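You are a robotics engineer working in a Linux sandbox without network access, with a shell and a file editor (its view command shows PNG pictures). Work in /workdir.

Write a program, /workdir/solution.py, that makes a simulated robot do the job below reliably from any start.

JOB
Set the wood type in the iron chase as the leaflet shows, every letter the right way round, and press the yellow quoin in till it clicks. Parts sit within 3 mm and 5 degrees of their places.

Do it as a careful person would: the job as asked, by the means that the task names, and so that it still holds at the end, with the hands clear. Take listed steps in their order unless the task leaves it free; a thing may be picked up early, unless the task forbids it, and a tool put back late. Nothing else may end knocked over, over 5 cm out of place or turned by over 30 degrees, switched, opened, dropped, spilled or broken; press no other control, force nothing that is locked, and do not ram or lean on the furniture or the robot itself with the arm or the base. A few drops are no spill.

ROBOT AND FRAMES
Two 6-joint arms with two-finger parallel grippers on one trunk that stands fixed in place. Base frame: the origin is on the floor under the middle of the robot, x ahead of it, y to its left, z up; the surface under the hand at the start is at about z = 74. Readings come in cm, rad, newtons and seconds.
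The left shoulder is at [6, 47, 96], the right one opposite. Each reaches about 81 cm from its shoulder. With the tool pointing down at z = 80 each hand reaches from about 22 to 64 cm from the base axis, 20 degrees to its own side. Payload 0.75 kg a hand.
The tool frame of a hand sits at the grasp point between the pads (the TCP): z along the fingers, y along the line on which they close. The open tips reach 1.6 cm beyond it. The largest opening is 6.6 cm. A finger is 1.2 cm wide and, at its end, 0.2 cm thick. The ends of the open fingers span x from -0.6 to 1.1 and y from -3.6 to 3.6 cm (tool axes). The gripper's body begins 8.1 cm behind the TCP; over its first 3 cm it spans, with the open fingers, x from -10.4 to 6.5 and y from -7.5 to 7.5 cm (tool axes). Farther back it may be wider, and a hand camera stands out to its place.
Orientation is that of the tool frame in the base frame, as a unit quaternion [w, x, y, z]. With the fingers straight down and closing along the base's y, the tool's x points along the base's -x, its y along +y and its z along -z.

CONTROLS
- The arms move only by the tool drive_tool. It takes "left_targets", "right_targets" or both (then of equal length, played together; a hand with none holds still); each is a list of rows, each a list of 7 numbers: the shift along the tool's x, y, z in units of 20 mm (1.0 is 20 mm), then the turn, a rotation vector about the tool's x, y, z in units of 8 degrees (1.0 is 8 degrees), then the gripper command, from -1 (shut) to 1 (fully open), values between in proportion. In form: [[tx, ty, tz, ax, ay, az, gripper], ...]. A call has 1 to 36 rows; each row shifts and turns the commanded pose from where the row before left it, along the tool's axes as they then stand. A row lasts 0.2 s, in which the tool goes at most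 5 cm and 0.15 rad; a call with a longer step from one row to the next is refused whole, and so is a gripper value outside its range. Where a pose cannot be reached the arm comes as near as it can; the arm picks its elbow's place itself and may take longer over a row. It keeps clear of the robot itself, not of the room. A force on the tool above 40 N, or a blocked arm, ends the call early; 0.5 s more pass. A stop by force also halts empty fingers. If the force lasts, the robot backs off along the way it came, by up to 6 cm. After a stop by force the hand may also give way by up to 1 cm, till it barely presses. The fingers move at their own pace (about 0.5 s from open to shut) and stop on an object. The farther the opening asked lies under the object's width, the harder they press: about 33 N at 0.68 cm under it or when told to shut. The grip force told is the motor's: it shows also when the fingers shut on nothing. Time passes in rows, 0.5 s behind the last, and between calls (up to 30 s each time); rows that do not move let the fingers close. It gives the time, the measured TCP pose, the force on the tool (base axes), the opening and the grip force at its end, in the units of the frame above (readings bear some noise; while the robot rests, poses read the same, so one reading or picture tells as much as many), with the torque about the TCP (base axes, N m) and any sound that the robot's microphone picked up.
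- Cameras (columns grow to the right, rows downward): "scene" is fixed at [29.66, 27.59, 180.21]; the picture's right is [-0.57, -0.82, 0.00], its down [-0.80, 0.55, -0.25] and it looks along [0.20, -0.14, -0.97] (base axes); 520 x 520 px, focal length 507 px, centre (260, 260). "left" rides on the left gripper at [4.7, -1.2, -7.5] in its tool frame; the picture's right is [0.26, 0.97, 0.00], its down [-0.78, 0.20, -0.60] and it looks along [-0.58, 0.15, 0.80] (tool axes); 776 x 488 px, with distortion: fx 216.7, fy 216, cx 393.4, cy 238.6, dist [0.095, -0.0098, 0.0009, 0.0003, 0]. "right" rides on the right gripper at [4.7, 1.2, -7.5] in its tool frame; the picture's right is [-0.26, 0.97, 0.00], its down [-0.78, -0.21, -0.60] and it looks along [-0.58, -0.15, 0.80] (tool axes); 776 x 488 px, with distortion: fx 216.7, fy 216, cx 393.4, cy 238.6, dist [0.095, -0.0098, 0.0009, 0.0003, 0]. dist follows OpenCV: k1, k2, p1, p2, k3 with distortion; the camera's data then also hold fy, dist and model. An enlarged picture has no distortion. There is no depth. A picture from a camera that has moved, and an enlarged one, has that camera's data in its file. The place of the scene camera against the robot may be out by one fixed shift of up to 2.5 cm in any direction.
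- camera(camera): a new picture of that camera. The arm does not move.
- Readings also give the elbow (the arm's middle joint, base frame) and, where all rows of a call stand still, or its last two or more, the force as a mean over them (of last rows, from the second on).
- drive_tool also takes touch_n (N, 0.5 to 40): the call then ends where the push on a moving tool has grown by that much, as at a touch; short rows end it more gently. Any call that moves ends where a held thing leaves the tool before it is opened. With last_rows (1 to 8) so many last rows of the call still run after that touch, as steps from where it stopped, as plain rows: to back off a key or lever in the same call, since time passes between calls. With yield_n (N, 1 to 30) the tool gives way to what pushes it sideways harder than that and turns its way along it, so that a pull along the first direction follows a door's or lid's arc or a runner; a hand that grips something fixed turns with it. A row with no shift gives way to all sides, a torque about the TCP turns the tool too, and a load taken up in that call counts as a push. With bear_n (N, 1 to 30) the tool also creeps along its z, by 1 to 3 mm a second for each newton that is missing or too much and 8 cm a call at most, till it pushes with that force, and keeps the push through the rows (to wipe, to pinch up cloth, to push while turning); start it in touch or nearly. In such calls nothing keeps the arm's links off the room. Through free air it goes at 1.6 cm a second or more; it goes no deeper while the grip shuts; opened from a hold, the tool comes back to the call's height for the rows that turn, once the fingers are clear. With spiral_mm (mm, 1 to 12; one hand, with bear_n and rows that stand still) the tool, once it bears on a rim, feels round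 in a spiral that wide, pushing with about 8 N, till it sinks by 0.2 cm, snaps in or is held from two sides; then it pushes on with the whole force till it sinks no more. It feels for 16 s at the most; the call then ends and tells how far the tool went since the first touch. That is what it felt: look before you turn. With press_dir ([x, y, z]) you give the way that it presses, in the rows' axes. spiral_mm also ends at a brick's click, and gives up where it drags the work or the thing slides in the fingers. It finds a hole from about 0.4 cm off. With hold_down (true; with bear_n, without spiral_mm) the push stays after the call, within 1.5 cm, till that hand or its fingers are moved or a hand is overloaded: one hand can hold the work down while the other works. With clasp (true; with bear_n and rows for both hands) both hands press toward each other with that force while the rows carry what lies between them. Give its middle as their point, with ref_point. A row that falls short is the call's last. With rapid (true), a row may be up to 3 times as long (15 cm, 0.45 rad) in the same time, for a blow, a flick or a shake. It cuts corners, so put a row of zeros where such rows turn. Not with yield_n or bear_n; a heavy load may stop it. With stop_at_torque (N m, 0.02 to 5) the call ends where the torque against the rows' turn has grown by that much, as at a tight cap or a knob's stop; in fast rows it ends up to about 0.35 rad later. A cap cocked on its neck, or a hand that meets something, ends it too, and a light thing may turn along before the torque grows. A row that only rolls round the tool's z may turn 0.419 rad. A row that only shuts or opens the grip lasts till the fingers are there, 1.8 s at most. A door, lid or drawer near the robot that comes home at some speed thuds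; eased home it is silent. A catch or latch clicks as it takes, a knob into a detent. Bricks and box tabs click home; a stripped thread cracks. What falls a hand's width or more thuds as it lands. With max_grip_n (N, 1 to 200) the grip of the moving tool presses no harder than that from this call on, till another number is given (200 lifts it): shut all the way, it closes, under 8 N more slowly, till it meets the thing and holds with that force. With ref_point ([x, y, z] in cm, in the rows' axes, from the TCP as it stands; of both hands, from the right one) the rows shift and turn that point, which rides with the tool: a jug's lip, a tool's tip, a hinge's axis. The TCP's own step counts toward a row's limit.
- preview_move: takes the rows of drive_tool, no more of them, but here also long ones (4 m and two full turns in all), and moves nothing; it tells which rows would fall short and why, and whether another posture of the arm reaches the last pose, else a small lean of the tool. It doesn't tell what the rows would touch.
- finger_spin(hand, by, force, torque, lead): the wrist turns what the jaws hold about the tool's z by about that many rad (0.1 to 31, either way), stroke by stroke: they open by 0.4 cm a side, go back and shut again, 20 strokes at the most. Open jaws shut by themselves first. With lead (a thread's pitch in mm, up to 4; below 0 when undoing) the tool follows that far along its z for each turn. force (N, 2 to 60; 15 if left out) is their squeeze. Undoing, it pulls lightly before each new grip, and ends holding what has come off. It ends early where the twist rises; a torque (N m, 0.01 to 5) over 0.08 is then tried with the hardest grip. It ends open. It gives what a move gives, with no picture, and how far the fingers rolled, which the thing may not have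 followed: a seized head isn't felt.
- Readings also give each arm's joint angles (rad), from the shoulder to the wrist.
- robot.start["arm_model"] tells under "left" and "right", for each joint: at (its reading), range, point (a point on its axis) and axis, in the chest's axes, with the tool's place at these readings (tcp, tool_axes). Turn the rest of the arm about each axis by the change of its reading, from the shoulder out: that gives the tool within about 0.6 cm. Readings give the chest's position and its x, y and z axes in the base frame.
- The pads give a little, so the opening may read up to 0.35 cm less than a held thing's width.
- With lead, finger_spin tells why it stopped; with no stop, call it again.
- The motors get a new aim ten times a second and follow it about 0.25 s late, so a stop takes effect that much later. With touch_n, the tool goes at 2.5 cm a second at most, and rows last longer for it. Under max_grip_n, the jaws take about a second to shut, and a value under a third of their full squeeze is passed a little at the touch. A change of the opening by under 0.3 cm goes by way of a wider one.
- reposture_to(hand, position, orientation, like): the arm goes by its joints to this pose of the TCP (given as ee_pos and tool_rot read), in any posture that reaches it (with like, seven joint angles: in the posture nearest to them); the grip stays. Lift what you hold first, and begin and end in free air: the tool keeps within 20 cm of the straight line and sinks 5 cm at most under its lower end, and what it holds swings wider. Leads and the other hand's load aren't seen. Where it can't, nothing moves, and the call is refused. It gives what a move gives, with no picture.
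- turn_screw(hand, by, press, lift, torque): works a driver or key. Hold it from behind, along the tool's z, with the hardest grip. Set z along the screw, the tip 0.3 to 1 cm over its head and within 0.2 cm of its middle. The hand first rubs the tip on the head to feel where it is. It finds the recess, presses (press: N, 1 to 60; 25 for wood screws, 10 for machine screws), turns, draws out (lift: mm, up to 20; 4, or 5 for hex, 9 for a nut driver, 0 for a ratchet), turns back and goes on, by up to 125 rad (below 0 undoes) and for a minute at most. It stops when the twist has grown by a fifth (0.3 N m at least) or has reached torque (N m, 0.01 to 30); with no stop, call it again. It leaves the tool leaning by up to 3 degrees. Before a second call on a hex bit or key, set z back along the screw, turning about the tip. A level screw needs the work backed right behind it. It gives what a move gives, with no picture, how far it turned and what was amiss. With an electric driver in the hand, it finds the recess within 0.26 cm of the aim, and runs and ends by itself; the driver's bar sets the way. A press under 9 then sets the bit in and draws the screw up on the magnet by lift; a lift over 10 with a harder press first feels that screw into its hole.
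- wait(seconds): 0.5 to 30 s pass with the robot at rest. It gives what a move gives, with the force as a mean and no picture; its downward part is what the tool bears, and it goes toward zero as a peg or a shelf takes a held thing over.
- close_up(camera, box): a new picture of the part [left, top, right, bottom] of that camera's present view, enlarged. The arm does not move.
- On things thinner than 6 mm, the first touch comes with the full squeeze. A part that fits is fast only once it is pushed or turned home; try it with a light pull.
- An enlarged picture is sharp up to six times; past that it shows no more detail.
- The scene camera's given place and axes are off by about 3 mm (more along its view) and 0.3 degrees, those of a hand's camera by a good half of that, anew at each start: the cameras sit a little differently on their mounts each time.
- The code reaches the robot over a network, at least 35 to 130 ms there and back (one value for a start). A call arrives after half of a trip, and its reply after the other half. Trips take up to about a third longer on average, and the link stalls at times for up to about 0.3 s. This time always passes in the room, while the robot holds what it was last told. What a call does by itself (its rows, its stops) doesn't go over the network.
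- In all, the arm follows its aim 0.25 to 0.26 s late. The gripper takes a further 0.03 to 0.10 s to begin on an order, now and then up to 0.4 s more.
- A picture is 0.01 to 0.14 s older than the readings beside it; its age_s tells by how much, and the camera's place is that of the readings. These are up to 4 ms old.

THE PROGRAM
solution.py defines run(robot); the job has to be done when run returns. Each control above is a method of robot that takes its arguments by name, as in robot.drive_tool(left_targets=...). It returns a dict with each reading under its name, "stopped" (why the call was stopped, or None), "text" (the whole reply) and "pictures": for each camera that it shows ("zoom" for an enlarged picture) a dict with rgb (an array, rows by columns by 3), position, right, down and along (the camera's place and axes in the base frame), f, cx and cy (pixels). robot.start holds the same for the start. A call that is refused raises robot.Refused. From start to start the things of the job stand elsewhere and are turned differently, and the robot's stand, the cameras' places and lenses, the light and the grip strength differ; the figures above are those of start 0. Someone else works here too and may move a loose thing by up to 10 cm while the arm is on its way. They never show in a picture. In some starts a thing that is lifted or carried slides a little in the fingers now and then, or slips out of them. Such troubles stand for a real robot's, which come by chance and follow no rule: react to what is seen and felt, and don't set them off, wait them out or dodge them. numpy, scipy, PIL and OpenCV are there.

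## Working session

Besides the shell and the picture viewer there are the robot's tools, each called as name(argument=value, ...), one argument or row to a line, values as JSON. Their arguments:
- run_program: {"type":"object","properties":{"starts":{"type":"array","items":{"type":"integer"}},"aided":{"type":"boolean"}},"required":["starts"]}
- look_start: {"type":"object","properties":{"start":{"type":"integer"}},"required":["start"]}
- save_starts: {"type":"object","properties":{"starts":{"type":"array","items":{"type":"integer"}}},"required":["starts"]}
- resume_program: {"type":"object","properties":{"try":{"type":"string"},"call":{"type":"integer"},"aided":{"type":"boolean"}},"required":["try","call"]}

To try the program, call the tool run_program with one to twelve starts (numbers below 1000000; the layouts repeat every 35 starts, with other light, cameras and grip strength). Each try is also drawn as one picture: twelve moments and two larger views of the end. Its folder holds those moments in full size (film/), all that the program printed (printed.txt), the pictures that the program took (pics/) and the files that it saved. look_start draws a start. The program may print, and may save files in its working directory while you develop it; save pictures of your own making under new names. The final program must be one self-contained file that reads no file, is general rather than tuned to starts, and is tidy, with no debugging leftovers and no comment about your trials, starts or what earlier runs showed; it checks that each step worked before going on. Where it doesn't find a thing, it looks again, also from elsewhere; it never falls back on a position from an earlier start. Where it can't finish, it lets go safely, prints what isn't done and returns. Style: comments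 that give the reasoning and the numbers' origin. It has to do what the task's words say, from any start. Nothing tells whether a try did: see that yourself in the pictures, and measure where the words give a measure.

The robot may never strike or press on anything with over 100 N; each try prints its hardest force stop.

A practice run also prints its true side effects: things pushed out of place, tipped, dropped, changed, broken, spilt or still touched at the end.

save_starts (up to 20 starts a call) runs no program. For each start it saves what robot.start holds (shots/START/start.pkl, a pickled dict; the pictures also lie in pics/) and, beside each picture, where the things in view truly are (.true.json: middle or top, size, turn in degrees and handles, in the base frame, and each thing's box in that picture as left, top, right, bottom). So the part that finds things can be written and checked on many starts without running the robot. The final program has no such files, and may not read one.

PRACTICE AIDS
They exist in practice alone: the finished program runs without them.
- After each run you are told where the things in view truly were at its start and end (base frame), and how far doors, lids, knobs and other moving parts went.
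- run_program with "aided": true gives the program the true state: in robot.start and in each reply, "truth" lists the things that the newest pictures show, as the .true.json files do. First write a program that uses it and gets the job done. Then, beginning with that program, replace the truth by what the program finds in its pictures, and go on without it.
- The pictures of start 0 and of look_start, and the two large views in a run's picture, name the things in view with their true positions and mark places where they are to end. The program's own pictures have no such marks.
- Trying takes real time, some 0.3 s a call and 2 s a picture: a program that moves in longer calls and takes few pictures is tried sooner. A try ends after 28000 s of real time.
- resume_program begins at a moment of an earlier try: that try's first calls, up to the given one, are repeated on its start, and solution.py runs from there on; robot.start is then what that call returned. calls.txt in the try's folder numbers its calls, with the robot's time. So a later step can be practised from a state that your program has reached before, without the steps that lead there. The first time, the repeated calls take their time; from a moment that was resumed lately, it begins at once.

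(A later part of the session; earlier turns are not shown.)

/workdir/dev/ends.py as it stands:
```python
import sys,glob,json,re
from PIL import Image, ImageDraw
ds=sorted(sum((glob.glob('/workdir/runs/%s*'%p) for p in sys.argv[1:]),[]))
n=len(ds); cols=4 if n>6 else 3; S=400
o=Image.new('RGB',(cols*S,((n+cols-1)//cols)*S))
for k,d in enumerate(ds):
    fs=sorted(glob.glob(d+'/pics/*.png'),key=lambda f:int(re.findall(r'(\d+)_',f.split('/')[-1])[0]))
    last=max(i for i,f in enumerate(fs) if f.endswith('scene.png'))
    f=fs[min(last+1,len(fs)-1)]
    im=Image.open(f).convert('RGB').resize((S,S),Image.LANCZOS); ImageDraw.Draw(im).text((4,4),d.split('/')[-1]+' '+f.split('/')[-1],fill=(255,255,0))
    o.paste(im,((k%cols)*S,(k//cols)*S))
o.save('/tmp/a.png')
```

run_program(
  starts=[222,223,224,225,226,227,228,229,230,231,232,233],
)

```text
start 222: the program ran to its end; ended at 1191 s after 592 calls; force stops 0; side effects: none; picture: runs/036_start222/film.png
truly, at the start (base frame, cm): letter m block middle [56.3, -6.9, 76.1], turned 101.0 degrees; letter e block middle [46.1, -23.3, 75.6], turned 175.0 degrees; letter r block middle [46.4, 49.7, 75.2], turned -172.0 degrees; letter r block middle [38.4, -7.0, 76.1], turned -146.0 degrees; letter y block middle [52.2, 38.3, 76.1], turned -142.0 degrees; spacing strip middle [31.5, 32.0, 75.5], turned -90.0 degrees; star ornament middle [60.3, -17.5, 75.8], turned 14.0 degrees; letter a block middle [53.1, -19.0, 76.1], turned 173.0 degrees; letter n block middle [47.9, -3.3, 76.1], turned 8.0 degrees; letter d block middle [59.1, 41.6, 76.1], turned 143.0 degrees; star ornament middle [37.9, 50.7, 75.2], turned -115.0 degrees; spacing strip middle [35.6, -21.6, 75.5], turned -157.0 degrees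; letter b block middle [52.2, 44.9, 75.2], turned 116.0 degrees; letter r block middle [62.9, 15.5, 75.2], turned -142.0 degrees; letter i block middle [62.5, 22.0, 75.2], turned -71.0 degrees; letter g block middle [37.8, 32.1, 76.1], turned -29.0 degrees
truly, at the end (base frame, cm): letter m block middle [54.3, 4.3, 76.4], turned -90.0 degrees; letter e block middle [54.3, 7.8, 76.4], turned -90.0 degrees; letter r block middle [44.1, 6.4, 76.4], turned -90.0 degrees; letter r block middle [54.3, 10.7, 76.4], turned -90.0 degrees; letter y block middle [54.2, 16.8, 76.4], turned -90.0 degrees; spacing strip middle [51.7, 10.3, 75.8], turned 90.0 degrees; star ornament middle [49.2, 3.7, 76.4], turned 90.0 degrees; letter a block middle [49.2, 7.2, 76.4], turned -90.0 degrees; letter n block middle [49.1, 10.6, 76.4], turned -90.0 degrees; letter d block middle [49.1, 13.6, 76.4], turned -90.0 degrees; star ornament middle [49.1, 16.7, 76.4], turned 0.0 degrees; spacing strip middle [46.6, 10.2, 75.8], turned 90.0 degrees; letter b block middle [44.1, 3.5, 76.4], turned -90.0 degrees; letter r block middle [54.2, 13.7, 76.4], turned -90.0 degrees; letter i block middle [44.1, 8.7, 76.4], turned -90.0 degrees; letter g block middle [44.0, 11.1, 76.4], turned -90.0 degrees
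Setback: something has been moved near E
Setback: R isn't where it was
Setback: R isn't where it was
Done: the type is set and the quoin has clicked.

start 223: the program ran to its end; ended at 918 s after 501 calls; force stops 0; side effects: none; picture: runs/036_start223/film.png
truly, at the start (base frame, cm): letter m block middle [43.8, -9.1, 76.1], turned -65.0 degrees; letter e block middle [36.8, -35.3, 75.2], turned -82.0 degrees; letter r block middle [56.6, 0.5, 75.2], turned 161.0 degrees; letter r block middle [30.7, -1.0, 76.1], turned 17.0 degrees; letter y block middle [46.6, 40.2, 75.2], turned -66.0 degrees; spacing strip middle [26.5, 27.0, 75.5], turned -90.0 degrees; star ornament middle [46.1, -35.7, 75.2], turned -127.0 degrees; letter a block middle [58.2, -7.7, 75.2], turned 122.0 degrees; letter n block middle [58.3, -17.2, 75.2], turned 28.0 degrees; letter d block middle [46.7, 33.8, 76.1], turned 5.0 degrees; star ornament middle [58.9, 18.8, 75.2], turned -113.0 degrees; spacing strip middle [28.1, -19.4, 75.5], turned -91.0 degrees; letter b block middle [46.1, 28.5, 76.1], turned -26.0 degrees; letter r block middle [48.6, -17.0, 76.1], turned -23.0 degrees; letter i block middle [34.3, 34.1, 76.1], turned -5.0 degrees; letter g block middle [33.1, 25.6, 76.1], turned 165.0 degrees
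truly, at the end (base frame, cm): letter m block middle [49.1, -0.6, 76.4], turned -90.0 degrees; letter e block middle [49.1, 2.9, 76.4], turned -90.0 degrees; letter r block middle [49.0, 8.8, 76.4], turned -90.0 degrees; letter r block middle [49.0, 5.8, 76.4], turned -90.0 degrees; letter y block middle [49.0, 11.9, 76.4], turned -90.0 degrees; spacing strip middle [46.5, 5.5, 75.8], turned 90.0 degrees; star ornament middle [43.9, 11.9, 76.4], turned 0.0 degrees; letter a block middle [44.0, 2.4, 76.4], turned -90.0 degrees; letter n block middle [43.9, 5.8, 76.4], turned 90.0 degrees; letter d block middle [43.9, 8.8, 76.4], turned -90.0 degrees; star ornament middle [44.0, -1.1, 76.4], turned -180.0 degrees; spacing strip middle [41.4, 5.5, 75.8], turned 90.0 degrees; letter b block middle [38.9, -1.4, 76.4], turned -90.0 degrees; letter r block middle [38.9, 1.6, 76.4], turned -90.0 degrees; letter i block middle [38.9, 3.9, 76.4], turned 90.0 degrees; letter g block middle [38.8, 6.2, 76.4], turned -90.0 degrees
Done: the type is set and the quoin has clicked.

start 224: the program ran to its end; ended at 875 s after 466 calls; force stops 0; side effects: none; picture: runs/036_start224/film.png
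truly, at the start (base frame, cm): letter m block middle [42.7, -23.7, 76.1], turned -93.0 degrees; letter e block middle [28.2, -29.3, 76.1], turned 152.0 degrees; letter r block middle [39.9, 23.7, 76.1], turned -111.0 degrees; letter r block middle [32.9, -15.4, 76.1], turned -138.0 degrees; letter y block middle [51.2, 28.6, 76.1], turned -109.0 degrees; spacing strip middle [28.6, 26.8, 75.5], turned -98.0 degrees; star ornament middle [56.4, -20.6, 75.6], turned -59.0 degrees; letter a block middle [52.5, -27.9, 76.1], turned -26.0 degrees; letter n block middle [55.7, -13.2, 75.7], turned 34.0 degrees; letter d block middle [56.7, -6.7, 75.2], turned -144.0 degrees; star ornament middle [56.2, 17.2, 75.6], turned -166.0 degrees; spacing strip middle [26.7, -17.6, 75.5], turned -83.0 degrees; letter b block middle [30.4, 14.3, 76.1], turned 15.0 degrees; letter r block middle [34.9, -33.7, 75.6], turned 148.0 degrees; letter i block middle [57.1, -0.3, 75.2], turned -67.0 degrees; letter g block middle [49.8, 38.5, 75.2], turned 2.0 degrees
truly, at the end (base frame, cm): letter m block middle [49.1, -5.7, 76.4], turned -90.0 degrees; letter e block middle [49.1, -2.1, 76.4], turned -90.0 degrees; letter r block middle [49.1, 3.7, 76.4], turned -90.0 degrees; letter r block middle [49.1, 0.7, 76.4], turned -90.0 degrees; letter y block middle [49.1, 6.9, 76.4], turned -90.0 degrees; spacing strip middle [41.4, 0.3, 75.8], turned -90.0 degrees; star ornament middle [44.0, 6.9, 76.4], turned 0.0 degrees; letter a block middle [44.0, -2.7, 76.4], turned -90.0 degrees; letter n block middle [44.0, 0.7, 76.4], turned 90.0 degrees; letter d block middle [44.0, 3.7, 76.4], turned -90.0 degrees; star ornament middle [44.0, -6.2, 76.4], turned 90.0 degrees; spacing strip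 middle [46.5, 0.3, 75.8], turned -90.0 degrees; letter b block middle [38.9, -6.4, 76.4], turned -90.0 degrees; letter r block middle [38.9, -3.5, 76.4], turned -90.0 degrees; letter i block middle [38.9, -1.2, 76.4], turned -90.0 degrees; letter g block middle [38.9, 1.2, 76.4], turned -90.0 degrees
Setback: A isn't where it was
Done: the type is set and the quoin has clicked.

start 225: the program ran to its end; ended at 1140 s after 578 calls; force stops 0; side effects: none; picture: runs/036_start225/film.png
truly, at the start (base frame, cm): letter m block middle [54.3, -24.7, 76.1], turned -108.0 degrees; letter e block middle [44.1, -23.6, 76.1], turned 67.0 degrees; letter r block middle [61.4, 19.5, 75.6], turned -84.0 degrees; letter r block middle [40.4, -11.9, 76.1], turned 56.0 degrees; letter y block middle [61.2, 9.9, 75.7], turned 137.0 degrees; spacing strip middle [31.5, 27.0, 75.5], turned -90.0 degrees; star ornament middle [58.4, -13.6, 76.1], turned -102.0 degrees; letter a block middle [61.3, -20.8, 75.6], turned 163.0 degrees; letter n block middle [46.5, -28.7, 75.2], turned -78.0 degrees; letter d block middle [36.7, 28.4, 76.1], turned 94.0 degrees; star ornament middle [52.3, 19.6, 76.1], turned 138.0 degrees; spacing strip middle [34.4, -30.0, 75.2], turned -130.0 degrees; letter b block middle [54.9, 26.0, 76.1], turned 88.0 degrees; letter r block middle [62.3, -4.0, 75.2], turned 0.0 degrees; letter i block middle [53.3, 33.9, 76.1], turned -180.0 degrees; letter g block middle [32.2, 39.5, 75.6], turned 39.0 degrees
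truly, at the end (base frame, cm): letter m block middle [54.2, -0.8, 76.4], turned -90.0 degrees; letter e block middle [54.2, 2.8, 76.4], turned -90.0 degrees; letter r block middle [44.0, 1.4, 76.4], turned -90.0 degrees; letter r block middle [54.2, 8.6, 76.4], turned -90.0 degrees; letter y block middle [54.2, 11.8, 76.4], turned -90.0 degrees; spacing strip middle [51.6, 5.2, 75.8], turned -90.0 degrees; star ornament middle [49.1, 11.7, 76.4], turned 0.0 degrees; letter a block middle [49.1, 2.2, 76.4], turned -90.0 degrees; letter n block middle [49.1, 5.6, 76.4], turned 90.0 degrees; letter d block middle [49.1, 8.6, 76.4], turned -90.0 degrees; star ornament middle [49.1, -1.3, 76.4], turned 0.0 degrees; spacing strip middle [46.5, 5.2, 75.8], turned 90.0 degrees; letter b block middle [44.0, -1.5, 76.4], turned -90.0 degrees; letter r block middle [54.2, 5.6, 76.4], turned -90.0 degrees; letter i block middle [44.0, 3.7, 76.4], turned 90.0 degrees; letter g block middle [44.0, 6.1, 76.4], turned -90.0 degrees
Done: the type is set and the quoin has clicked.

start 226: the program ran to its end; ended at 879 s after 475 calls; force stops 0; side effects: none; picture: runs/036_start226/film.png
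truly, at the start (base frame, cm): letter m block middle [45.1, -17.1, 75.2], turned -100.0 degrees; letter e block middle [39.1, -10.0, 76.1], turned 12.0 degrees; letter r block middle [50.2, 48.7, 76.1], turned 115.0 degrees; letter r block middle [30.5, 16.7, 76.1], turned 176.0 degrees; letter y block middle [54.0, 2.6, 76.1], turned 171.0 degrees; spacing strip middle [37.8, 33.5, 75.5], turned 176.0 degrees; star ornament middle [39.4, -3.1, 76.1], turned 7.0 degrees; letter a block middle [57.9, 13.7, 75.2], turned -19.0 degrees; letter n block middle [47.0, 6.8, 76.1], turned -54.0 degrees; letter d block middle [56.5, 42.9, 75.6], turned 52.0 degrees; star ornament middle [37.0, 53.5, 75.8], turned 68.0 degrees; spacing strip middle [26.5, -1.0, 75.5], turned -90.0 degrees; letter b block middle [37.0, 6.1, 76.1], turned 42.0 degrees; letter r block middle [29.9, -16.7, 75.2], turned 139.0 degrees; letter i block middle [31.0, 43.2, 76.1], turned -73.0 degrees; letter g block middle [40.4, 61.3, 75.2], turned 27.0 degrees
truly, at the end (base frame, cm): letter m block middle [49.1, 14.3, 76.4], turned -90.0 degrees; letter e block middle [49.1, 17.9, 76.4], turned -90.0 degrees; letter r block middle [49.1, 23.7, 76.4], turned -90.0 degrees; letter r block middle [49.1, 20.7, 76.4], turned -90.0 degrees; letter y block middle [49.1, 26.9, 76.4], turned -90.0 degrees; spacing strip middle [46.6, 20.3, 75.8], turned 90.0 degrees; star ornament middle [44.0, 13.8, 76.4], turned 0.0 degrees; letter a block middle [44.0, 17.3, 76.4], turned -90.0 degrees; letter n block middle [44.0, 20.7, 76.4], turned -90.0 degrees; letter d block middle [44.0, 23.7, 76.4], turned -90.0 degrees; star ornament middle [44.0, 26.8, 76.4], turned -90.0 degrees; spacing strip middle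 [41.5, 20.3, 75.8], turned -90.0 degrees; letter b block middle [38.9, 13.6, 76.4], turned -90.0 degrees; letter r block middle [38.9, 16.5, 76.4], turned -90.0 degrees; letter i block middle [38.9, 18.8, 76.4], turned -90.0 degrees; letter g block middle [38.9, 21.2, 76.4], turned -90.0 degrees
Setback: the fingers closed on nothing at T
Done: the type is set and the quoin has clicked.

start 227: the program ran to its end; ended at 1030 s after 552 calls; force stops 0; side effects: none; picture: runs/036_start227/film.png
truly, at the start (base frame, cm): letter m block middle [51.9, -19.2, 76.1], turned -154.0 degrees; letter e block middle [62.1, 1.0, 75.2], turned 19.0 degrees; letter r block middle [55.5, 45.8, 75.2], turned 33.0 degrees; letter r block middle [52.7, -35.2, 75.2], turned -64.0 degrees; letter y block middle [34.8, 29.1, 76.1], turned -30.0 degrees; spacing strip middle [34.6, -6.3, 75.5], turned 90.0 degrees; star ornament middle [61.7, -4.8, 75.6], turned 28.0 degrees; letter a block middle [32.7, -32.1, 75.2], turned 164.0 degrees; letter n block middle [54.7, -24.9, 76.1], turned 103.0 degrees; letter d block middle [60.2, 19.1, 75.9], turned -45.0 degrees; star ornament middle [44.2, 29.4, 76.1], turned 128.0 degrees; spacing strip middle [38.4, -22.9, 75.5], turned -180.0 degrees; letter b block middle [38.2, 38.7, 75.7], turned 36.0 degrees; letter r block middle [65.5, -18.3, 75.2], turned 57.0 degrees; letter i block middle [61.4, 9.0, 75.2], turned -27.0 degrees; letter g block middle [47.1, 22.6, 76.1], turned 122.0 degrees
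truly, at the end (base frame, cm): letter m block middle [54.1, -0.7, 76.4], turned -90.0 degrees; letter e block middle [54.1, 2.8, 76.4], turned -90.0 degrees; letter r block middle [43.9, 1.4, 76.4], turned -90.0 degrees; letter r block middle [54.1, 8.7, 76.4], turned -90.0 degrees; letter y block middle [54.1, 11.9, 76.4], turned -90.0 degrees; spacing strip middle [51.6, 5.3, 75.8], turned 90.0 degrees; star ornament middle [49.1, -1.3, 76.4], turned 0.0 degrees; letter a block middle [49.0, 2.2, 76.4], turned -90.0 degrees; letter n block middle [49.0, 5.6, 76.4], turned -90.0 degrees; letter d block middle [49.0, 8.6, 76.4], turned -90.0 degrees; star ornament middle [49.0, 11.7, 76.4], turned -90.0 degrees; spacing strip middle [46.5, 5.2, 75.8], turned -90.0 degrees; letter b block middle [44.0, -1.5, 76.4], turned -90.0 degrees; letter r block middle [54.1, 5.7, 76.4], turned -90.0 degrees; letter i block middle [43.9, 3.7, 76.4], turned -90.0 degrees; letter g block middle [43.9, 6.1, 76.4], turned -90.0 degrees
Setback: the fingers didn't get down beside *
Done: the type is set and the quoin has clicked.

start 228: the program ran to its end; ended at 1186 s after 644 calls; force stops 0; side effects: none; picture: runs/036_start228/film.png
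truly, at the start (base frame, cm): letter m block middle [44.9, -1.8, 76.1], turned 122.0 degrees; letter e block middle [64.8, 11.8, 75.2], turned 137.0 degrees; letter r block middle [60.7, 43.7, 75.7], turned -122.0 degrees; letter r block middle [37.7, -13.7, 76.1], turned 89.0 degrees; letter y block middle [64.9, 23.3, 75.2], turned 159.0 degrees; spacing strip middle [31.5, 37.0, 75.5], turned -90.0 degrees; star ornament middle [59.1, -6.4, 76.1], turned 5.0 degrees; letter a block middle [64.3, 4.9, 75.2], turned 43.0 degrees; letter n block middle [36.6, 1.5, 76.1], turned -69.0 degrees; letter d block middle [35.7, 54.5, 75.2], turned -128.0 degrees; star ornament middle [45.6, 36.7, 76.1], turned 19.0 degrees; spacing strip middle [31.5, -6.0, 75.5], turned -90.0 degrees; letter b block middle [38.4, 33.8, 76.1], turned -48.0 degrees; letter r block middle [54.4, -15.9, 76.1], turned -76.0 degrees; letter i block middle [55.3, 36.2, 76.1], turned -164.0 degrees; letter g block middle [49.1, 53.9, 75.2], turned 127.0 degrees
truly, at the end (base frame, cm): letter m block middle [54.1, 9.3, 76.4], turned -90.0 degrees; letter e block middle [54.1, 12.9, 76.4], turned -90.0 degrees; letter r block middle [54.1, 15.7, 76.4], turned -90.0 degrees; letter r block middle [54.1, 18.7, 76.4], turned -90.0 degrees; letter y block middle [54.1, 21.9, 76.4], turned -90.0 degrees; spacing strip middle [46.4, 15.4, 75.8], turned 90.0 degrees; star ornament middle [49.0, 21.9, 76.4], turned 0.0 degrees; letter a block middle [49.0, 12.3, 76.4], turned -90.0 degrees; letter n block middle [49.0, 15.7, 76.4], turned 90.0 degrees; letter d block middle [49.0, 18.8, 76.4], turned -90.0 degrees; star ornament middle [49.0, 8.8, 76.4], turned 180.0 degrees; spacing strip middle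 [51.5, 15.3, 75.8], turned -90.0 degrees; letter b block middle [43.8, 8.6, 76.4], turned -90.0 degrees; letter r block middle [43.8, 11.6, 76.4], turned -90.0 degrees; letter i block middle [43.8, 13.9, 76.4], turned 90.0 degrees; letter g block middle [43.9, 16.2, 76.4], turned -90.0 degrees
Setback: something has been moved near M
Setback: the fingers didn't get down beside R
Setback: the fingers didn't get down beside strip
Done: the type is set and the quoin has clicked.

start 229: the program ran to its end; ended at 1104 s after 565 calls; force stops 0; side effects: none; picture: runs/036_start229/film.png
truly, at the start (base frame, cm): letter m block middle [35.3, -15.4, 76.1], turned -52.0 degrees; letter e block middle [54.6, -12.0, 76.1], turned -3.0 degrees; letter r block middle [61.0, 25.5, 75.7], turned 55.0 degrees; letter r block middle [46.0, -34.1, 75.2], turned -95.0 degrees; letter y block middle [46.9, 20.9, 76.1], turned -27.0 degrees; spacing strip middle [31.6, 33.9, 75.5], turned 106.0 degrees; star ornament middle [48.4, -25.4, 76.1], turned 142.0 degrees; letter a block middle [47.6, -11.0, 76.1], turned 52.0 degrees; letter n block middle [39.7, -32.6, 75.2], turned 101.0 degrees; letter d block middle [61.7, -0.6, 75.5], turned -135.0 degrees; star ornament middle [61.1, 15.7, 75.7], turned -79.0 degrees; spacing strip middle [34.3, -29.3, 75.3], turned 87.0 degrees; letter b block middle [39.0, 40.8, 75.2], turned 148.0 degrees; letter r block middle [59.4, -11.8, 76.1], turned -32.0 degrees; letter i block middle [34.3, 18.3, 76.1], turned 93.0 degrees; letter g block middle [61.6, 33.0, 75.6], turned -53.0 degrees
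truly, at the end (base frame, cm): letter m block middle [54.1, -0.7, 76.4], turned -90.0 degrees; letter e block middle [54.1, 2.9, 76.4], turned -90.0 degrees; letter r block middle [54.1, 8.7, 76.4], turned -90.0 degrees; letter r block middle [43.9, 1.5, 76.4], turned -90.0 degrees; letter y block middle [54.1, 11.9, 76.4], turned -90.0 degrees; spacing strip middle [51.5, 5.3, 75.8], turned 90.0 degrees; star ornament middle [49.0, 11.8, 76.4], turned -90.0 degrees; letter a block middle [49.0, 2.3, 76.4], turned -90.0 degrees; letter n block middle [49.0, 5.7, 76.4], turned -90.0 degrees; letter d block middle [49.0, 8.7, 76.4], turned -90.0 degrees; star ornament middle [49.0, -1.2, 76.4], turned 180.0 degrees; spacing strip middle [46.4, 5.3, 75.8], turned -90.0 degrees; letter b block middle [43.9, -1.4, 76.4], turned -90.0 degrees; letter r block middle [54.1, 5.7, 76.4], turned -90.0 degrees; letter i block middle [43.9, 3.8, 76.4], turned 90.0 degrees; letter g block middle [43.9, 6.2, 76.4], turned -90.0 degrees
Done: the type is set and the quoin has clicked.

start 230: the program ran to its end; ended at 1109 s after 608 calls; force stops 0; side effects: none; picture: runs/036_start230/film.png
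truly, at the start (base frame, cm): letter m block middle [51.4, -14.5, 76.1], turned -6.0 degrees; letter e block middle [38.1, -17.3, 76.1], turned 25.0 degrees; letter r block middle [44.6, 28.9, 76.1], turned -69.0 degrees; letter r block middle [45.6, -26.0, 76.1], turned -130.0 degrees; letter y block middle [58.5, -6.8, 75.2], turned 2.0 degrees; spacing strip middle [26.5, 22.0, 75.5], turned -90.0 degrees; star ornament middle [50.6, -33.4, 75.6], turned 167.0 degrees; letter a block middle [35.0, -40.6, 75.2], turned -39.0 degrees; letter n block middle [45.0, -39.4, 75.2], turned 33.0 degrees; letter d block middle [54.2, 18.6, 76.1], turned 153.0 degrees; star ornament middle [42.1, 22.1, 76.1], turned 145.0 degrees; spacing strip middle [26.5, -21.0, 75.5], turned -90.0 degrees; letter b block middle [54.0, 25.7, 76.1], turned 92.0 degrees; letter r block middle [52.3, -26.3, 76.1], turned -40.0 degrees; letter i block middle [56.5, 9.1, 74.8], turned -16.0 degrees; letter g block middle [38.8, 33.5, 75.8], turned 156.0 degrees
truly, at the end (base frame, cm): letter m block middle [49.0, -5.6, 76.4], turned -90.0 degrees; letter e block middle [49.0, -2.1, 76.4], turned -90.0 degrees; letter r block middle [38.8, -3.5, 76.4], turned -90.0 degrees; letter r block middle [49.0, 0.8, 76.4], turned -90.0 degrees; letter y block middle [49.0, 6.9, 76.4], turned -90.0 degrees; spacing strip middle [41.4, 0.3, 75.8], turned 90.0 degrees; star ornament middle [43.9, 6.9, 76.4], turned 0.0 degrees; letter a block middle [43.9, -2.6, 76.4], turned -90.0 degrees; letter n block middle [43.9, 0.8, 76.4], turned -90.0 degrees; letter d block middle [43.9, 3.8, 76.4], turned -90.0 degrees; star ornament middle [43.9, -6.1, 76.4], turned 0.0 degrees; spacing strip middle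 [46.5, 0.4, 75.8], turned -90.0 degrees; letter b block middle [38.9, -6.4, 76.4], turned -90.0 degrees; letter r block middle [49.0, 3.8, 76.4], turned -90.0 degrees; letter i block middle [38.8, -1.2, 76.4], turned -90.0 degrees; letter g block middle [38.8, 1.2, 76.4], turned -90.0 degrees
Setback: A isn't where it was
Setback: I doesn't keep its place
Done: the type is set and the quoin has clicked.

start 231: the program ran to its end; ended at 979 s after 521 calls; force stops 0; side effects: none; picture: runs/036_start231/film.png
truly, at the start (base frame, cm): letter m block middle [36.8, 0.1, 76.1], turned -66.0 degrees; letter e block middle [40.4, -23.1, 75.2], turned 126.0 degrees; letter r block middle [61.1, 23.9, 75.7], turned -143.0 degrees; letter r block middle [51.2, -12.8, 76.1], turned -27.0 degrees; letter y block middle [61.6, 8.3, 75.6], turned -51.0 degrees; spacing strip middle [40.4, 46.5, 75.5], turned -90.0 degrees; star ornament middle [61.3, 0.8, 75.6], turned 75.0 degrees; letter a block middle [66.1, -12.9, 75.2], turned -97.0 degrees; letter n block middle [41.6, -12.0, 76.1], turned -65.0 degrees; letter d block middle [50.6, 29.4, 76.1], turned 58.0 degrees; star ornament middle [30.3, 43.6, 76.1], turned -153.0 degrees; spacing strip middle [29.8, -11.0, 75.5], turned -81.0 degrees; letter b block middle [31.1, 5.3, 76.1], turned -166.0 degrees; letter r block middle [43.8, 30.4, 76.1], turned 102.0 degrees; letter i block middle [59.0, 35.8, 76.1], turned 63.0 degrees; letter g block middle [51.4, 52.5, 75.2], turned -3.0 degrees
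truly, at the end (base frame, cm): letter m block middle [54.1, 9.3, 76.4], turned -90.0 degrees; letter e block middle [54.1, 12.9, 76.4], turned -90.0 degrees; letter r block middle [54.1, 18.7, 76.4], turned -90.0 degrees; letter r block middle [43.9, 11.5, 76.4], turned -90.0 degrees; letter y block middle [54.1, 21.9, 76.4], turned -90.0 degrees; spacing strip middle [51.6, 15.3, 75.8], turned 90.0 degrees; star ornament middle [49.0, 8.8, 76.4], turned 90.0 degrees; letter a block middle [49.0, 12.3, 76.4], turned -90.0 degrees; letter n block middle [49.0, 15.7, 76.4], turned -90.0 degrees; letter d block middle [49.0, 18.7, 76.4], turned -90.0 degrees; star ornament middle [49.0, 21.8, 76.4], turned 0.0 degrees; spacing strip middle [46.5, 15.3, 75.8], turned -90.0 degrees; letter b block middle [43.9, 8.6, 76.4], turned -90.0 degrees; letter r block middle [54.1, 15.7, 76.4], turned -90.0 degrees; letter i block middle [43.9, 13.8, 76.4], turned -90.0 degrees; letter g block middle [43.9, 16.2, 76.4], turned -90.0 degrees
Done: the type is set and the quoin has clicked.

start 232: the program ran to its end; ended at 1121 s after 561 calls; force stops 0; side effects: none; picture: runs/036_start232/film.png
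truly, at the start (base frame, cm): letter m block middle [54.8, -25.4, 76.1], turned -17.0 degrees; letter e block middle [49.6, -21.6, 76.1], turned 179.0 degrees; letter r block middle [61.4, 5.8, 75.6], turned -13.0 degrees; letter r block middle [37.6, -21.8, 76.1], turned -91.0 degrees; letter y block middle [65.4, 30.8, 75.2], turned -46.0 degrees; spacing strip middle [31.2, 32.7, 75.5], turned 73.0 degrees; star ornament middle [37.5, -10.5, 76.1], turned -82.0 degrees; letter a block middle [57.4, -16.8, 76.1], turned -12.0 degrees; letter n block middle [45.0, -7.7, 76.1], turned 28.0 degrees; letter d block middle [46.7, 45.2, 75.2], turned -158.0 degrees; star ornament middle [53.3, 31.8, 76.1], turned 79.0 degrees; spacing strip middle [31.0, -22.6, 75.5], turned -105.0 degrees; letter b block middle [47.5, 39.5, 75.6], turned -51.0 degrees; letter r block middle [52.2, -10.6, 76.1], turned 79.0 degrees; letter i block middle [39.7, 29.2, 76.1], turned 51.0 degrees; letter g block middle [40.3, 36.4, 76.1], turned -140.0 degrees
truly, at the end (base frame, cm): letter m block middle [54.1, -0.7, 76.4], turned -90.0 degrees; letter e block middle [54.1, 2.9, 76.4], turned -90.0 degrees; letter r block middle [54.1, 5.7, 76.4], turned -90.0 degrees; letter r block middle [43.9, 1.5, 76.4], turned -90.0 degrees; letter y block middle [54.1, 11.9, 76.4], turned -90.0 degrees; spacing strip middle [51.5, 5.3, 75.8], turned 90.0 degrees; star ornament middle [49.0, -1.2, 76.4], turned 0.0 degrees; letter a block middle [49.0, 2.3, 76.4], turned -90.0 degrees; letter n block middle [49.0, 5.7, 76.4], turned -90.0 degrees; letter d block middle [49.0, 8.7, 76.4], turned -90.0 degrees; star ornament middle [49.0, 11.8, 76.4], turned 0.0 degrees; spacing strip middle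 [46.4, 5.3, 75.8], turned -90.0 degrees; letter b block middle [43.9, -1.4, 76.4], turned -90.0 degrees; letter r block middle [54.1, 8.7, 76.4], turned -90.0 degrees; letter i block middle [43.9, 3.8, 76.4], turned -90.0 degrees; letter g block middle [43.9, 6.2, 76.4], turned -90.0 degrees
Not done: I (step 6 of the leaflet) isn't seen at its place

start 233: the program ran to its end; ended at 977 s after 517 calls; force stops 0; side effects: none; picture: runs/036_start233/film.png
truly, at the start (base frame, cm): letter m block middle [52.1, -18.5, 76.1], turned 135.0 degrees; letter e block middle [61.2, -16.9, 75.6], turned 131.0 degrees; letter r block middle [63.8, -3.8, 75.2], turned 13.0 degrees; letter r block middle [38.0, -20.7, 76.1], turned 38.0 degrees; letter y block middle [53.7, 25.5, 76.1], turned 118.0 degrees; spacing strip middle [35.4, 21.5, 75.5], turned -22.0 degrees; star ornament middle [41.6, -39.3, 75.2], turned -171.0 degrees; letter a block middle [54.6, -30.0, 76.1], turned 111.0 degrees; letter n block middle [54.2, -36.4, 76.1], turned 90.0 degrees; letter d block middle [34.9, 35.2, 75.2], turned -152.0 degrees; star ornament middle [68.2, 20.4, 75.2], turned -15.0 degrees; spacing strip middle [31.5, -26.0, 75.5], turned -90.0 degrees; letter b block middle [36.6, 12.7, 76.1], turned 69.0 degrees; letter r block middle [35.8, -15.4, 76.1], turned -92.0 degrees; letter i block middle [47.4, 22.2, 76.1], turned -3.0 degrees; letter g block middle [60.2, 14.8, 75.8], turned 85.0 degrees
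truly, at the end (base frame, cm): letter m block middle [54.0, -10.4, 76.4], turned -90.0 degrees; letter e block middle [54.0, -6.8, 76.4], turned -90.0 degrees; letter r block middle [43.8, -8.2, 76.4], turned -90.0 degrees; letter r block middle [54.0, -4.0, 76.4], turned -90.0 degrees; letter y block middle [54.0, 2.2, 76.4], turned -90.0 degrees; spacing strip middle [46.4, -4.4, 75.8], turned 90.0 degrees; star ornament middle [48.9, -10.9, 76.4], turned 0.0 degrees; letter a block middle [48.9, -7.4, 76.4], turned -90.0 degrees; letter n block middle [48.9, -4.0, 76.4], turned 90.0 degrees; letter d block middle [48.9, -1.0, 76.4], turned -90.0 degrees; star ornament middle [48.9, 2.1, 76.4], turned 0.0 degrees; spacing strip middle [51.5, -4.4, 75.8], turned -90.0 degrees; letter b block middle [43.8, -11.2, 76.4], turned -90.0 degrees; letter r block middle [54.0, -1.0, 76.4], turned -90.0 degrees; letter i block middle [43.8, -5.9, 76.4], turned 90.0 degrees; letter g block middle [43.8, -3.6, 76.4], turned -90.0 degrees
Done: the type is set and the quoin has clicked.
```

```bash
cd /workdir; python3 dev/ends.py 036; tail -22 runs/036_start232/calls.txt | cut -c1-110; ls runs/036_start232/pics | grep png | tail -12
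```

```text
540 1086.3 s drive_tool
541 1087.9 s drive_tool
542 1090.3 s drive_tool
543 1091.4 s drive_tool
544 1093.6 s drive_tool
545 1094.8 s drive_tool
546 1095.8 s drive_tool
547 1096.7 s drive_tool
548 1098.1 s drive_tool
549 1098.2 s close_up
550 1103.3 s drive_tool
551 1103.3 s close_up
552 1104.7 s drive_tool
553 1106.3 s drive_tool
554 1107.7 s drive_tool
555 1109.0 s drive_tool
556 1110.2 s drive_tool
557 1117.0 s drive_tool
558 1119.8 s drive_tool
559 1119.9 s camera
560 1120.0 s close_up
561 1120.7 s close_up
563_zoom.png
570_zoom.png
572_zoom.png
582_zoom.png
584_zoom.png
588_zoom.png
591_zoom.png
601_zoom.png
604_zoom.png
612_scene.png
613_zoom.png
614_zoom.png
```

View /tmp/a.png

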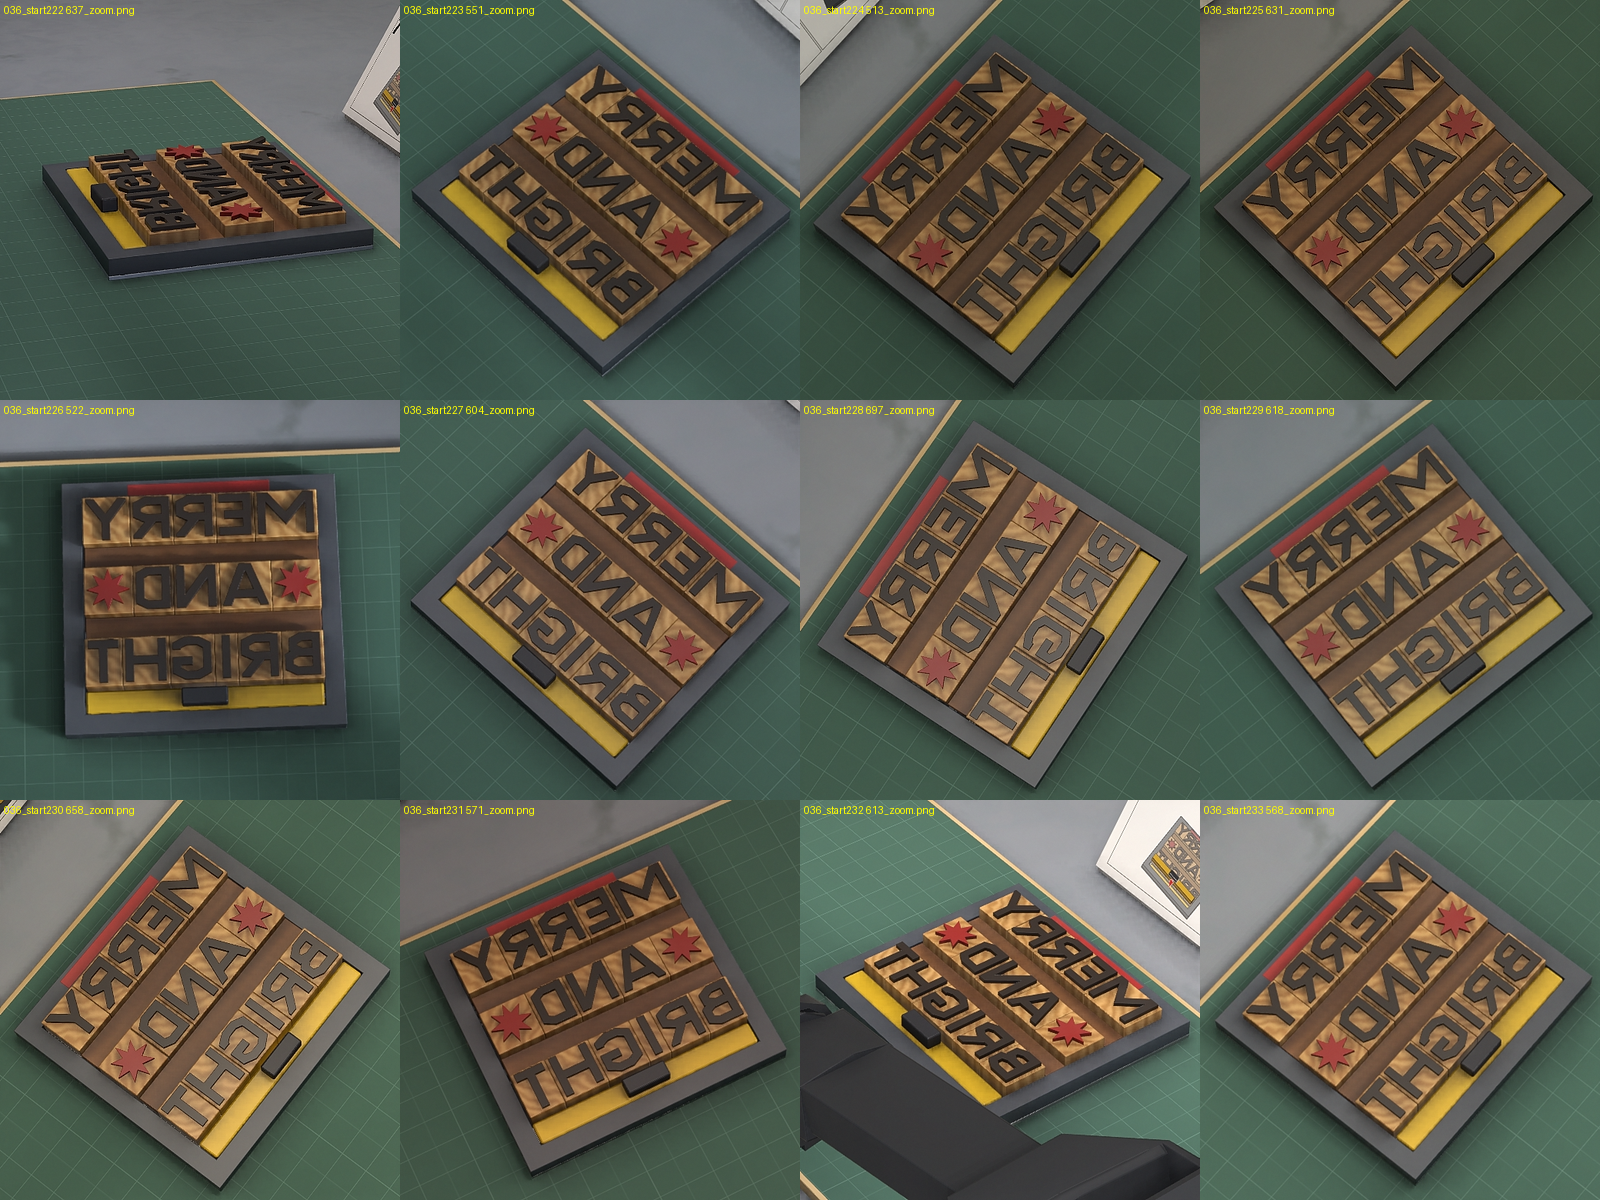

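```bash
cd /workdir; md5sum solution.py dev/sol.py; wc -l solution.py; ls; ls dev dev/src; ls runs | tail -20
```

```text
55d66e79a6fffef6cc989b46b97e098d  solution.py
55d66e79a6fffef6cc989b46b97e098d  dev/sol.py
2440 solution.py
build.sh
dev
pics
runs
shots
solution.py
src
start0
dev:
__pycache__
a1.py
a2.py
a3.py
a4.py
b1.py
b2.py
bases.pkl
cfg.json
collect.py
du.py
e1.py
e2.py
e3.py
e4.py
e5.py
ed.py
ends.py
fake.py
final_033.py
final_036.py
g1.py
g2.py
g3.py
g4.py
glyph_raw.pkl
hooks.py
hv.pkl
hv2.pkl
lg
lib.py
m1.py
m2.py
m3.py
names.py
ov
p1.py
parts.pkl
prev.pkl
shapes.pkl
sol.py
static.pkl
static2.pkl
static3.pkl
sv.py
t1.py
t2.py
t3.py
t4.py
t5.py
t6.py
t7.py
t8.py
t9.py
tau.pkl
util.py
v1.py
v2.py
v3.py
v4.py
v5.py
vis.py
which
wrapper.py
x1.py
x2.py
x3.py
x4.py
y1.py
034_start218
034_start219
034_start220
034_start221
035_start114
035_start210
035_start216
035_start58
036_start222
036_start223
036_start224
036_start225
036_start226
036_start227
036_start228
036_start229
036_start230
036_start231
036_start232
036_start233ls: cannot access 'dev/src': No such file or directory
```

```bash
cd /workdir; grep -n "def \|^class " solution.py
```

```text
30:def rot(vector):
35:def rotvec(R):
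39:def length(v):
43:def unit(v):
47:def pose(p=(0, 0, 0), R=np.eye(3)):
53:def inv(T):
58:def apply(T, points):
65:def shifted(T, shift):
69:def turned(T, turn, about):
73:def moved(T, step):
78:def offset(T, T0):
83:def turn_between(a, b):
89:def box_distance(points, half):
145:def rect(x0, x1, y0, y1):
149:def centred(size):
153:def level(loops, z, colour):
158:def prism(loops, z0, z1, colour, side=None):
166:class Shape:
169:    def __init__(self, faces, spacing=0.2):
188:class Body:
189:    def __init__(self, shape, T):
193:class Kind:
197:    def __init__(self, name):
224:    def bottom(self, T):
227:    def top(self, T):
235:class Place:
238:    def __init__(self, name, x, y, step):
243:    def T(self):
247:def lay_out_places():
280:def finger_rings(side):
284:def build_finger(side):
299:def fingers(tool, gap):
303:def hand_outline():
321:def hand_points(gap):
325:class Leaflet:
329:    def __init__(self, T):
332:    def depth(self, points):
338:def grid_points():
348:def beyond_opening(points):
354:def ground(x, y, margin=0.0):
368:def chroma(rgb):
378:class View:
381:    def __init__(self, rgb, f, centre, T):
387:    def of(cls, picture):
392:    def pixels(self, points):
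396:    def shows(self, points, margin=3):
400:    def scale(self, point):
404:    def window(self, point, scale, size):
413:    def ground_map(self, image, z, step):
420:def sample(image, uv):
424:def clip_loop(loop, planes):
438:def fill(image, loops, value):
442:class Drawing:
445:    def __init__(self, view, bodies):
478:    def at(self, uv):
485:class Edges:
488:    def __init__(self, body, points, normals, seen, found):
491:    def misfit(self, view):
501:    def matches(self, view):
507:def project_edges(view, points, directions):
513:def profiles(image, uv, normals, steps):
520:def summit(values, best):
527:def find_edges(view, drawing, body, reach):
561:def find_grid(view, drawing, reach):
581:def fit(view, bodies, freedom, reaches, carried=()):
619:def fit_one(view, body, others, freedom, reaches):
624:def freedom_of(shift, turn, flat=False):
631:def aim_view(view, bodies, carried, expected):
640:    def compare(blur):
650:    def settle(T):
680:class Part(Body):
681:    def __init__(self, kind, T):
692:    def middle(self):
696:    def upright(self):
699:    def distance(self, points):
703:    def step_from(self, T):
709:def likeness(view, drawing, colour, neighbourhood=None):
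727:def warmth(view, known, colour=WOOD, neighbourhood=None):
735:def shows_ink(view, part, others):
749:def stencils(view, kind, poses):
766:def support(point, others, margin):
776:def let_rest(part, eye, others):
802:def tilt_of(T):
808:def refine(view, part, known, reaches):
824:def coverage(view, warm, part):
832:def spins(turns, step, span=360):
842:def match_block(view, spot, known, kinds, turns, leans):
871:def match_bar(view, T, kind, known):
884:def best_match(image, points, angles, patches):
899:def best_pose(image, points, angles, patches):
905:def green_map(view):
909:def find_mat(view):
915:def find_gap(view):
923:def find_leaflet(view):
931:def wide_warmth(view, known, colour):
936:def bar_spots(view, known, kind):
946:def block_spots(view, known, pale=False):
954:def peaks(image, least, radius):
975:def chain(shoulder, q):
986:def joints_for(shoulder, T):
1002:def weight_torques(axes, points, tool):
1029:class Setback(Exception):
1033:def read_pose(reply, hand):
1037:def between(T0, T1, stride):
1044:class Arm:
1045:    def __init__(self, robot, name):
1060:    def read(self, reply):
1068:    def start_afresh(self, base):
1072:    def slip(self, q):
1078:    def stand(self):
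1081:    def tool_at(self, q):
1085:    def tool(self):
1089:    def lens(self):
1093:    def joints(self, T):
1098:    def strain(self, T):
1112:    def photograph(self):
1119:    def camera_slopes(self):
1128:    def camera_spread(self):
1133:    def blur(self):
1138:    def see(self, surprise, covariance):
1144:    def learn(self, slopes, surprise, covariance):
1153:    def call(self, control, **arguments):
1162:    def drive(self, rows):
1167:    def grip(self, opening):
1171:    def send(self, aims):
1187:    def follow(self, path, force=NO_FORCE, free=True):
1207:    def learn_lag(self, left, ways):
1220:    def path_through(self, poses):
1226:    def slide(self, T, stride=0.6, **options):
1230:    def is_over(self, T):
1236:    def bodies(self):
1243:    def points(self):
1248:    def raised(self, T, floor):
1252:    def travel(self, T, floor, leaflet):
1274:    def fixed_pose(self, x, y, z, heading):
1278:    def anchor(self):
1286:    def park(self, floor, leaflet):
1295:    def unpark(self):
1307:class Scene:
1308:    def __init__(self, robot):
1316:    def bodies(self, *left_out):
1319:    def missing(self):
1323:    def surplus(self, kind):
1326:    def in_sight(self, view, spots):
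1332:    def admit(self, part):
1340:    def forget(self, part):
1346:    def enlarge(self, plain, point, width):
1355:    def find_chase(self, hint=None):
1379:    def survey(self):
1386:        def closer(point, radius):
1407:    def confirm(self, part, closer):
1421:    def check_chase(self, plain, closer):
1430:    def move_chase(self, T):
1437:    def follow_chase(self, view, hand):
1444:    def detect(self, view, closer, hand=()):
1446:        def known():
1449:        def consider(part, least):
1484:    def identify(view, spot, known, kinds):
1494:    def look(self, arm, *subjects):
1514:    def align(self, view, arm, subjects, rough):
1546:    def refit(view, body, others, flat=False):
1559:    def follow_load(self, view, arm, others):
1563:    def follow_part(self, view, part, others):
1593:    def reread(self, view, part, others):
1596:        def fitted(kind, T):
1601:        def merit(reading):
1618:    def find_fingers(self, arm, view):
1642:class Relief:
1649:    def __init__(self, parts, leaflet):
1661:    def cells(self, points):
1665:    def heights(self, points, margin):
1668:    def cost(self, points):
1678:class Holds:
1681:    def __init__(self, T, widths, costs):
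1685:def hold_at(closing, lean, point, straight=-EZ):
1693:def list_holds(kind):
1719:def awkward_holds(part):
1745:def posture(arm, tools):
1755:def crowding(tools, gaps, relief, costs):
1764:def handling(arm, tools, widths, relief, costs=0):
1770:def resting_places(kind, relief, faces, in_chase):
1789:class Berth:
1793:    def __init__(self, place, side, relief):
1815:    def is_free(self, T):
1821:    def way_in(self, T, snug):
1851:    def best_ways(self, arm, holds, widths):
1867:class Route:
1870:    def __init__(self, arms, part, relief, berth=None):
1880:    def add_rests(self):
1897:    def cheapest(self, holds, onward):
1905:    def grasp(self):
1913:    def way_down(self, arm, firm):
1943:class Stuck(Exception):
1947:def leaning(leans):
1953:class Job:
1954:    def __init__(self, robot):
1964:    def room(self):
1970:    def relief(self, *left_out):
1973:    def park(self, but=None):
1978:    def hover(self, arm, T):
1984:    def rise(self, arm):
1987:    def lower(self, arm, T, point):
1990:        def miss(goal):
2004:    def prepare(self):
2022:    def glance(self, arm):
2029:    def calibrate(self, arm):
2053:    def survey(self):
2057:    def peek(self, spot, number, *subjects):
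2073:    def inspect(self, parts):
2083:    def search(self, whole_table=True):
2097:    def take(self, route):
2138:    def seat_of(arm, part):
2148:    def put(self, route, arm, place):
2152:        def plan(firm):
2176:    def go_in(self, arm, way):
2193:    def let_go(self, arm):
2206:    def put_back(self, arm):
2215:    def carry(self, route, place=None):
2220:    def push(self, part, target, way, at):
2264:    def is_docked(part, place):
2272:    def assign(self):
2277:    def advance(self):
2304:    def push_home(self, part, place):
2313:    def fill_place(self, place, loose):
2330:    def fetch(self, part, place, loose):
2332:        def route_without(*others):
2347:    def lock(self, quoin):
2354:        def tools():
2379:    def locked(self):
2384:    def recover(self):
2397:    def work(self):
2410:    def withdraw(self):
2424:    def report(self):
2432:def run(robot):
```

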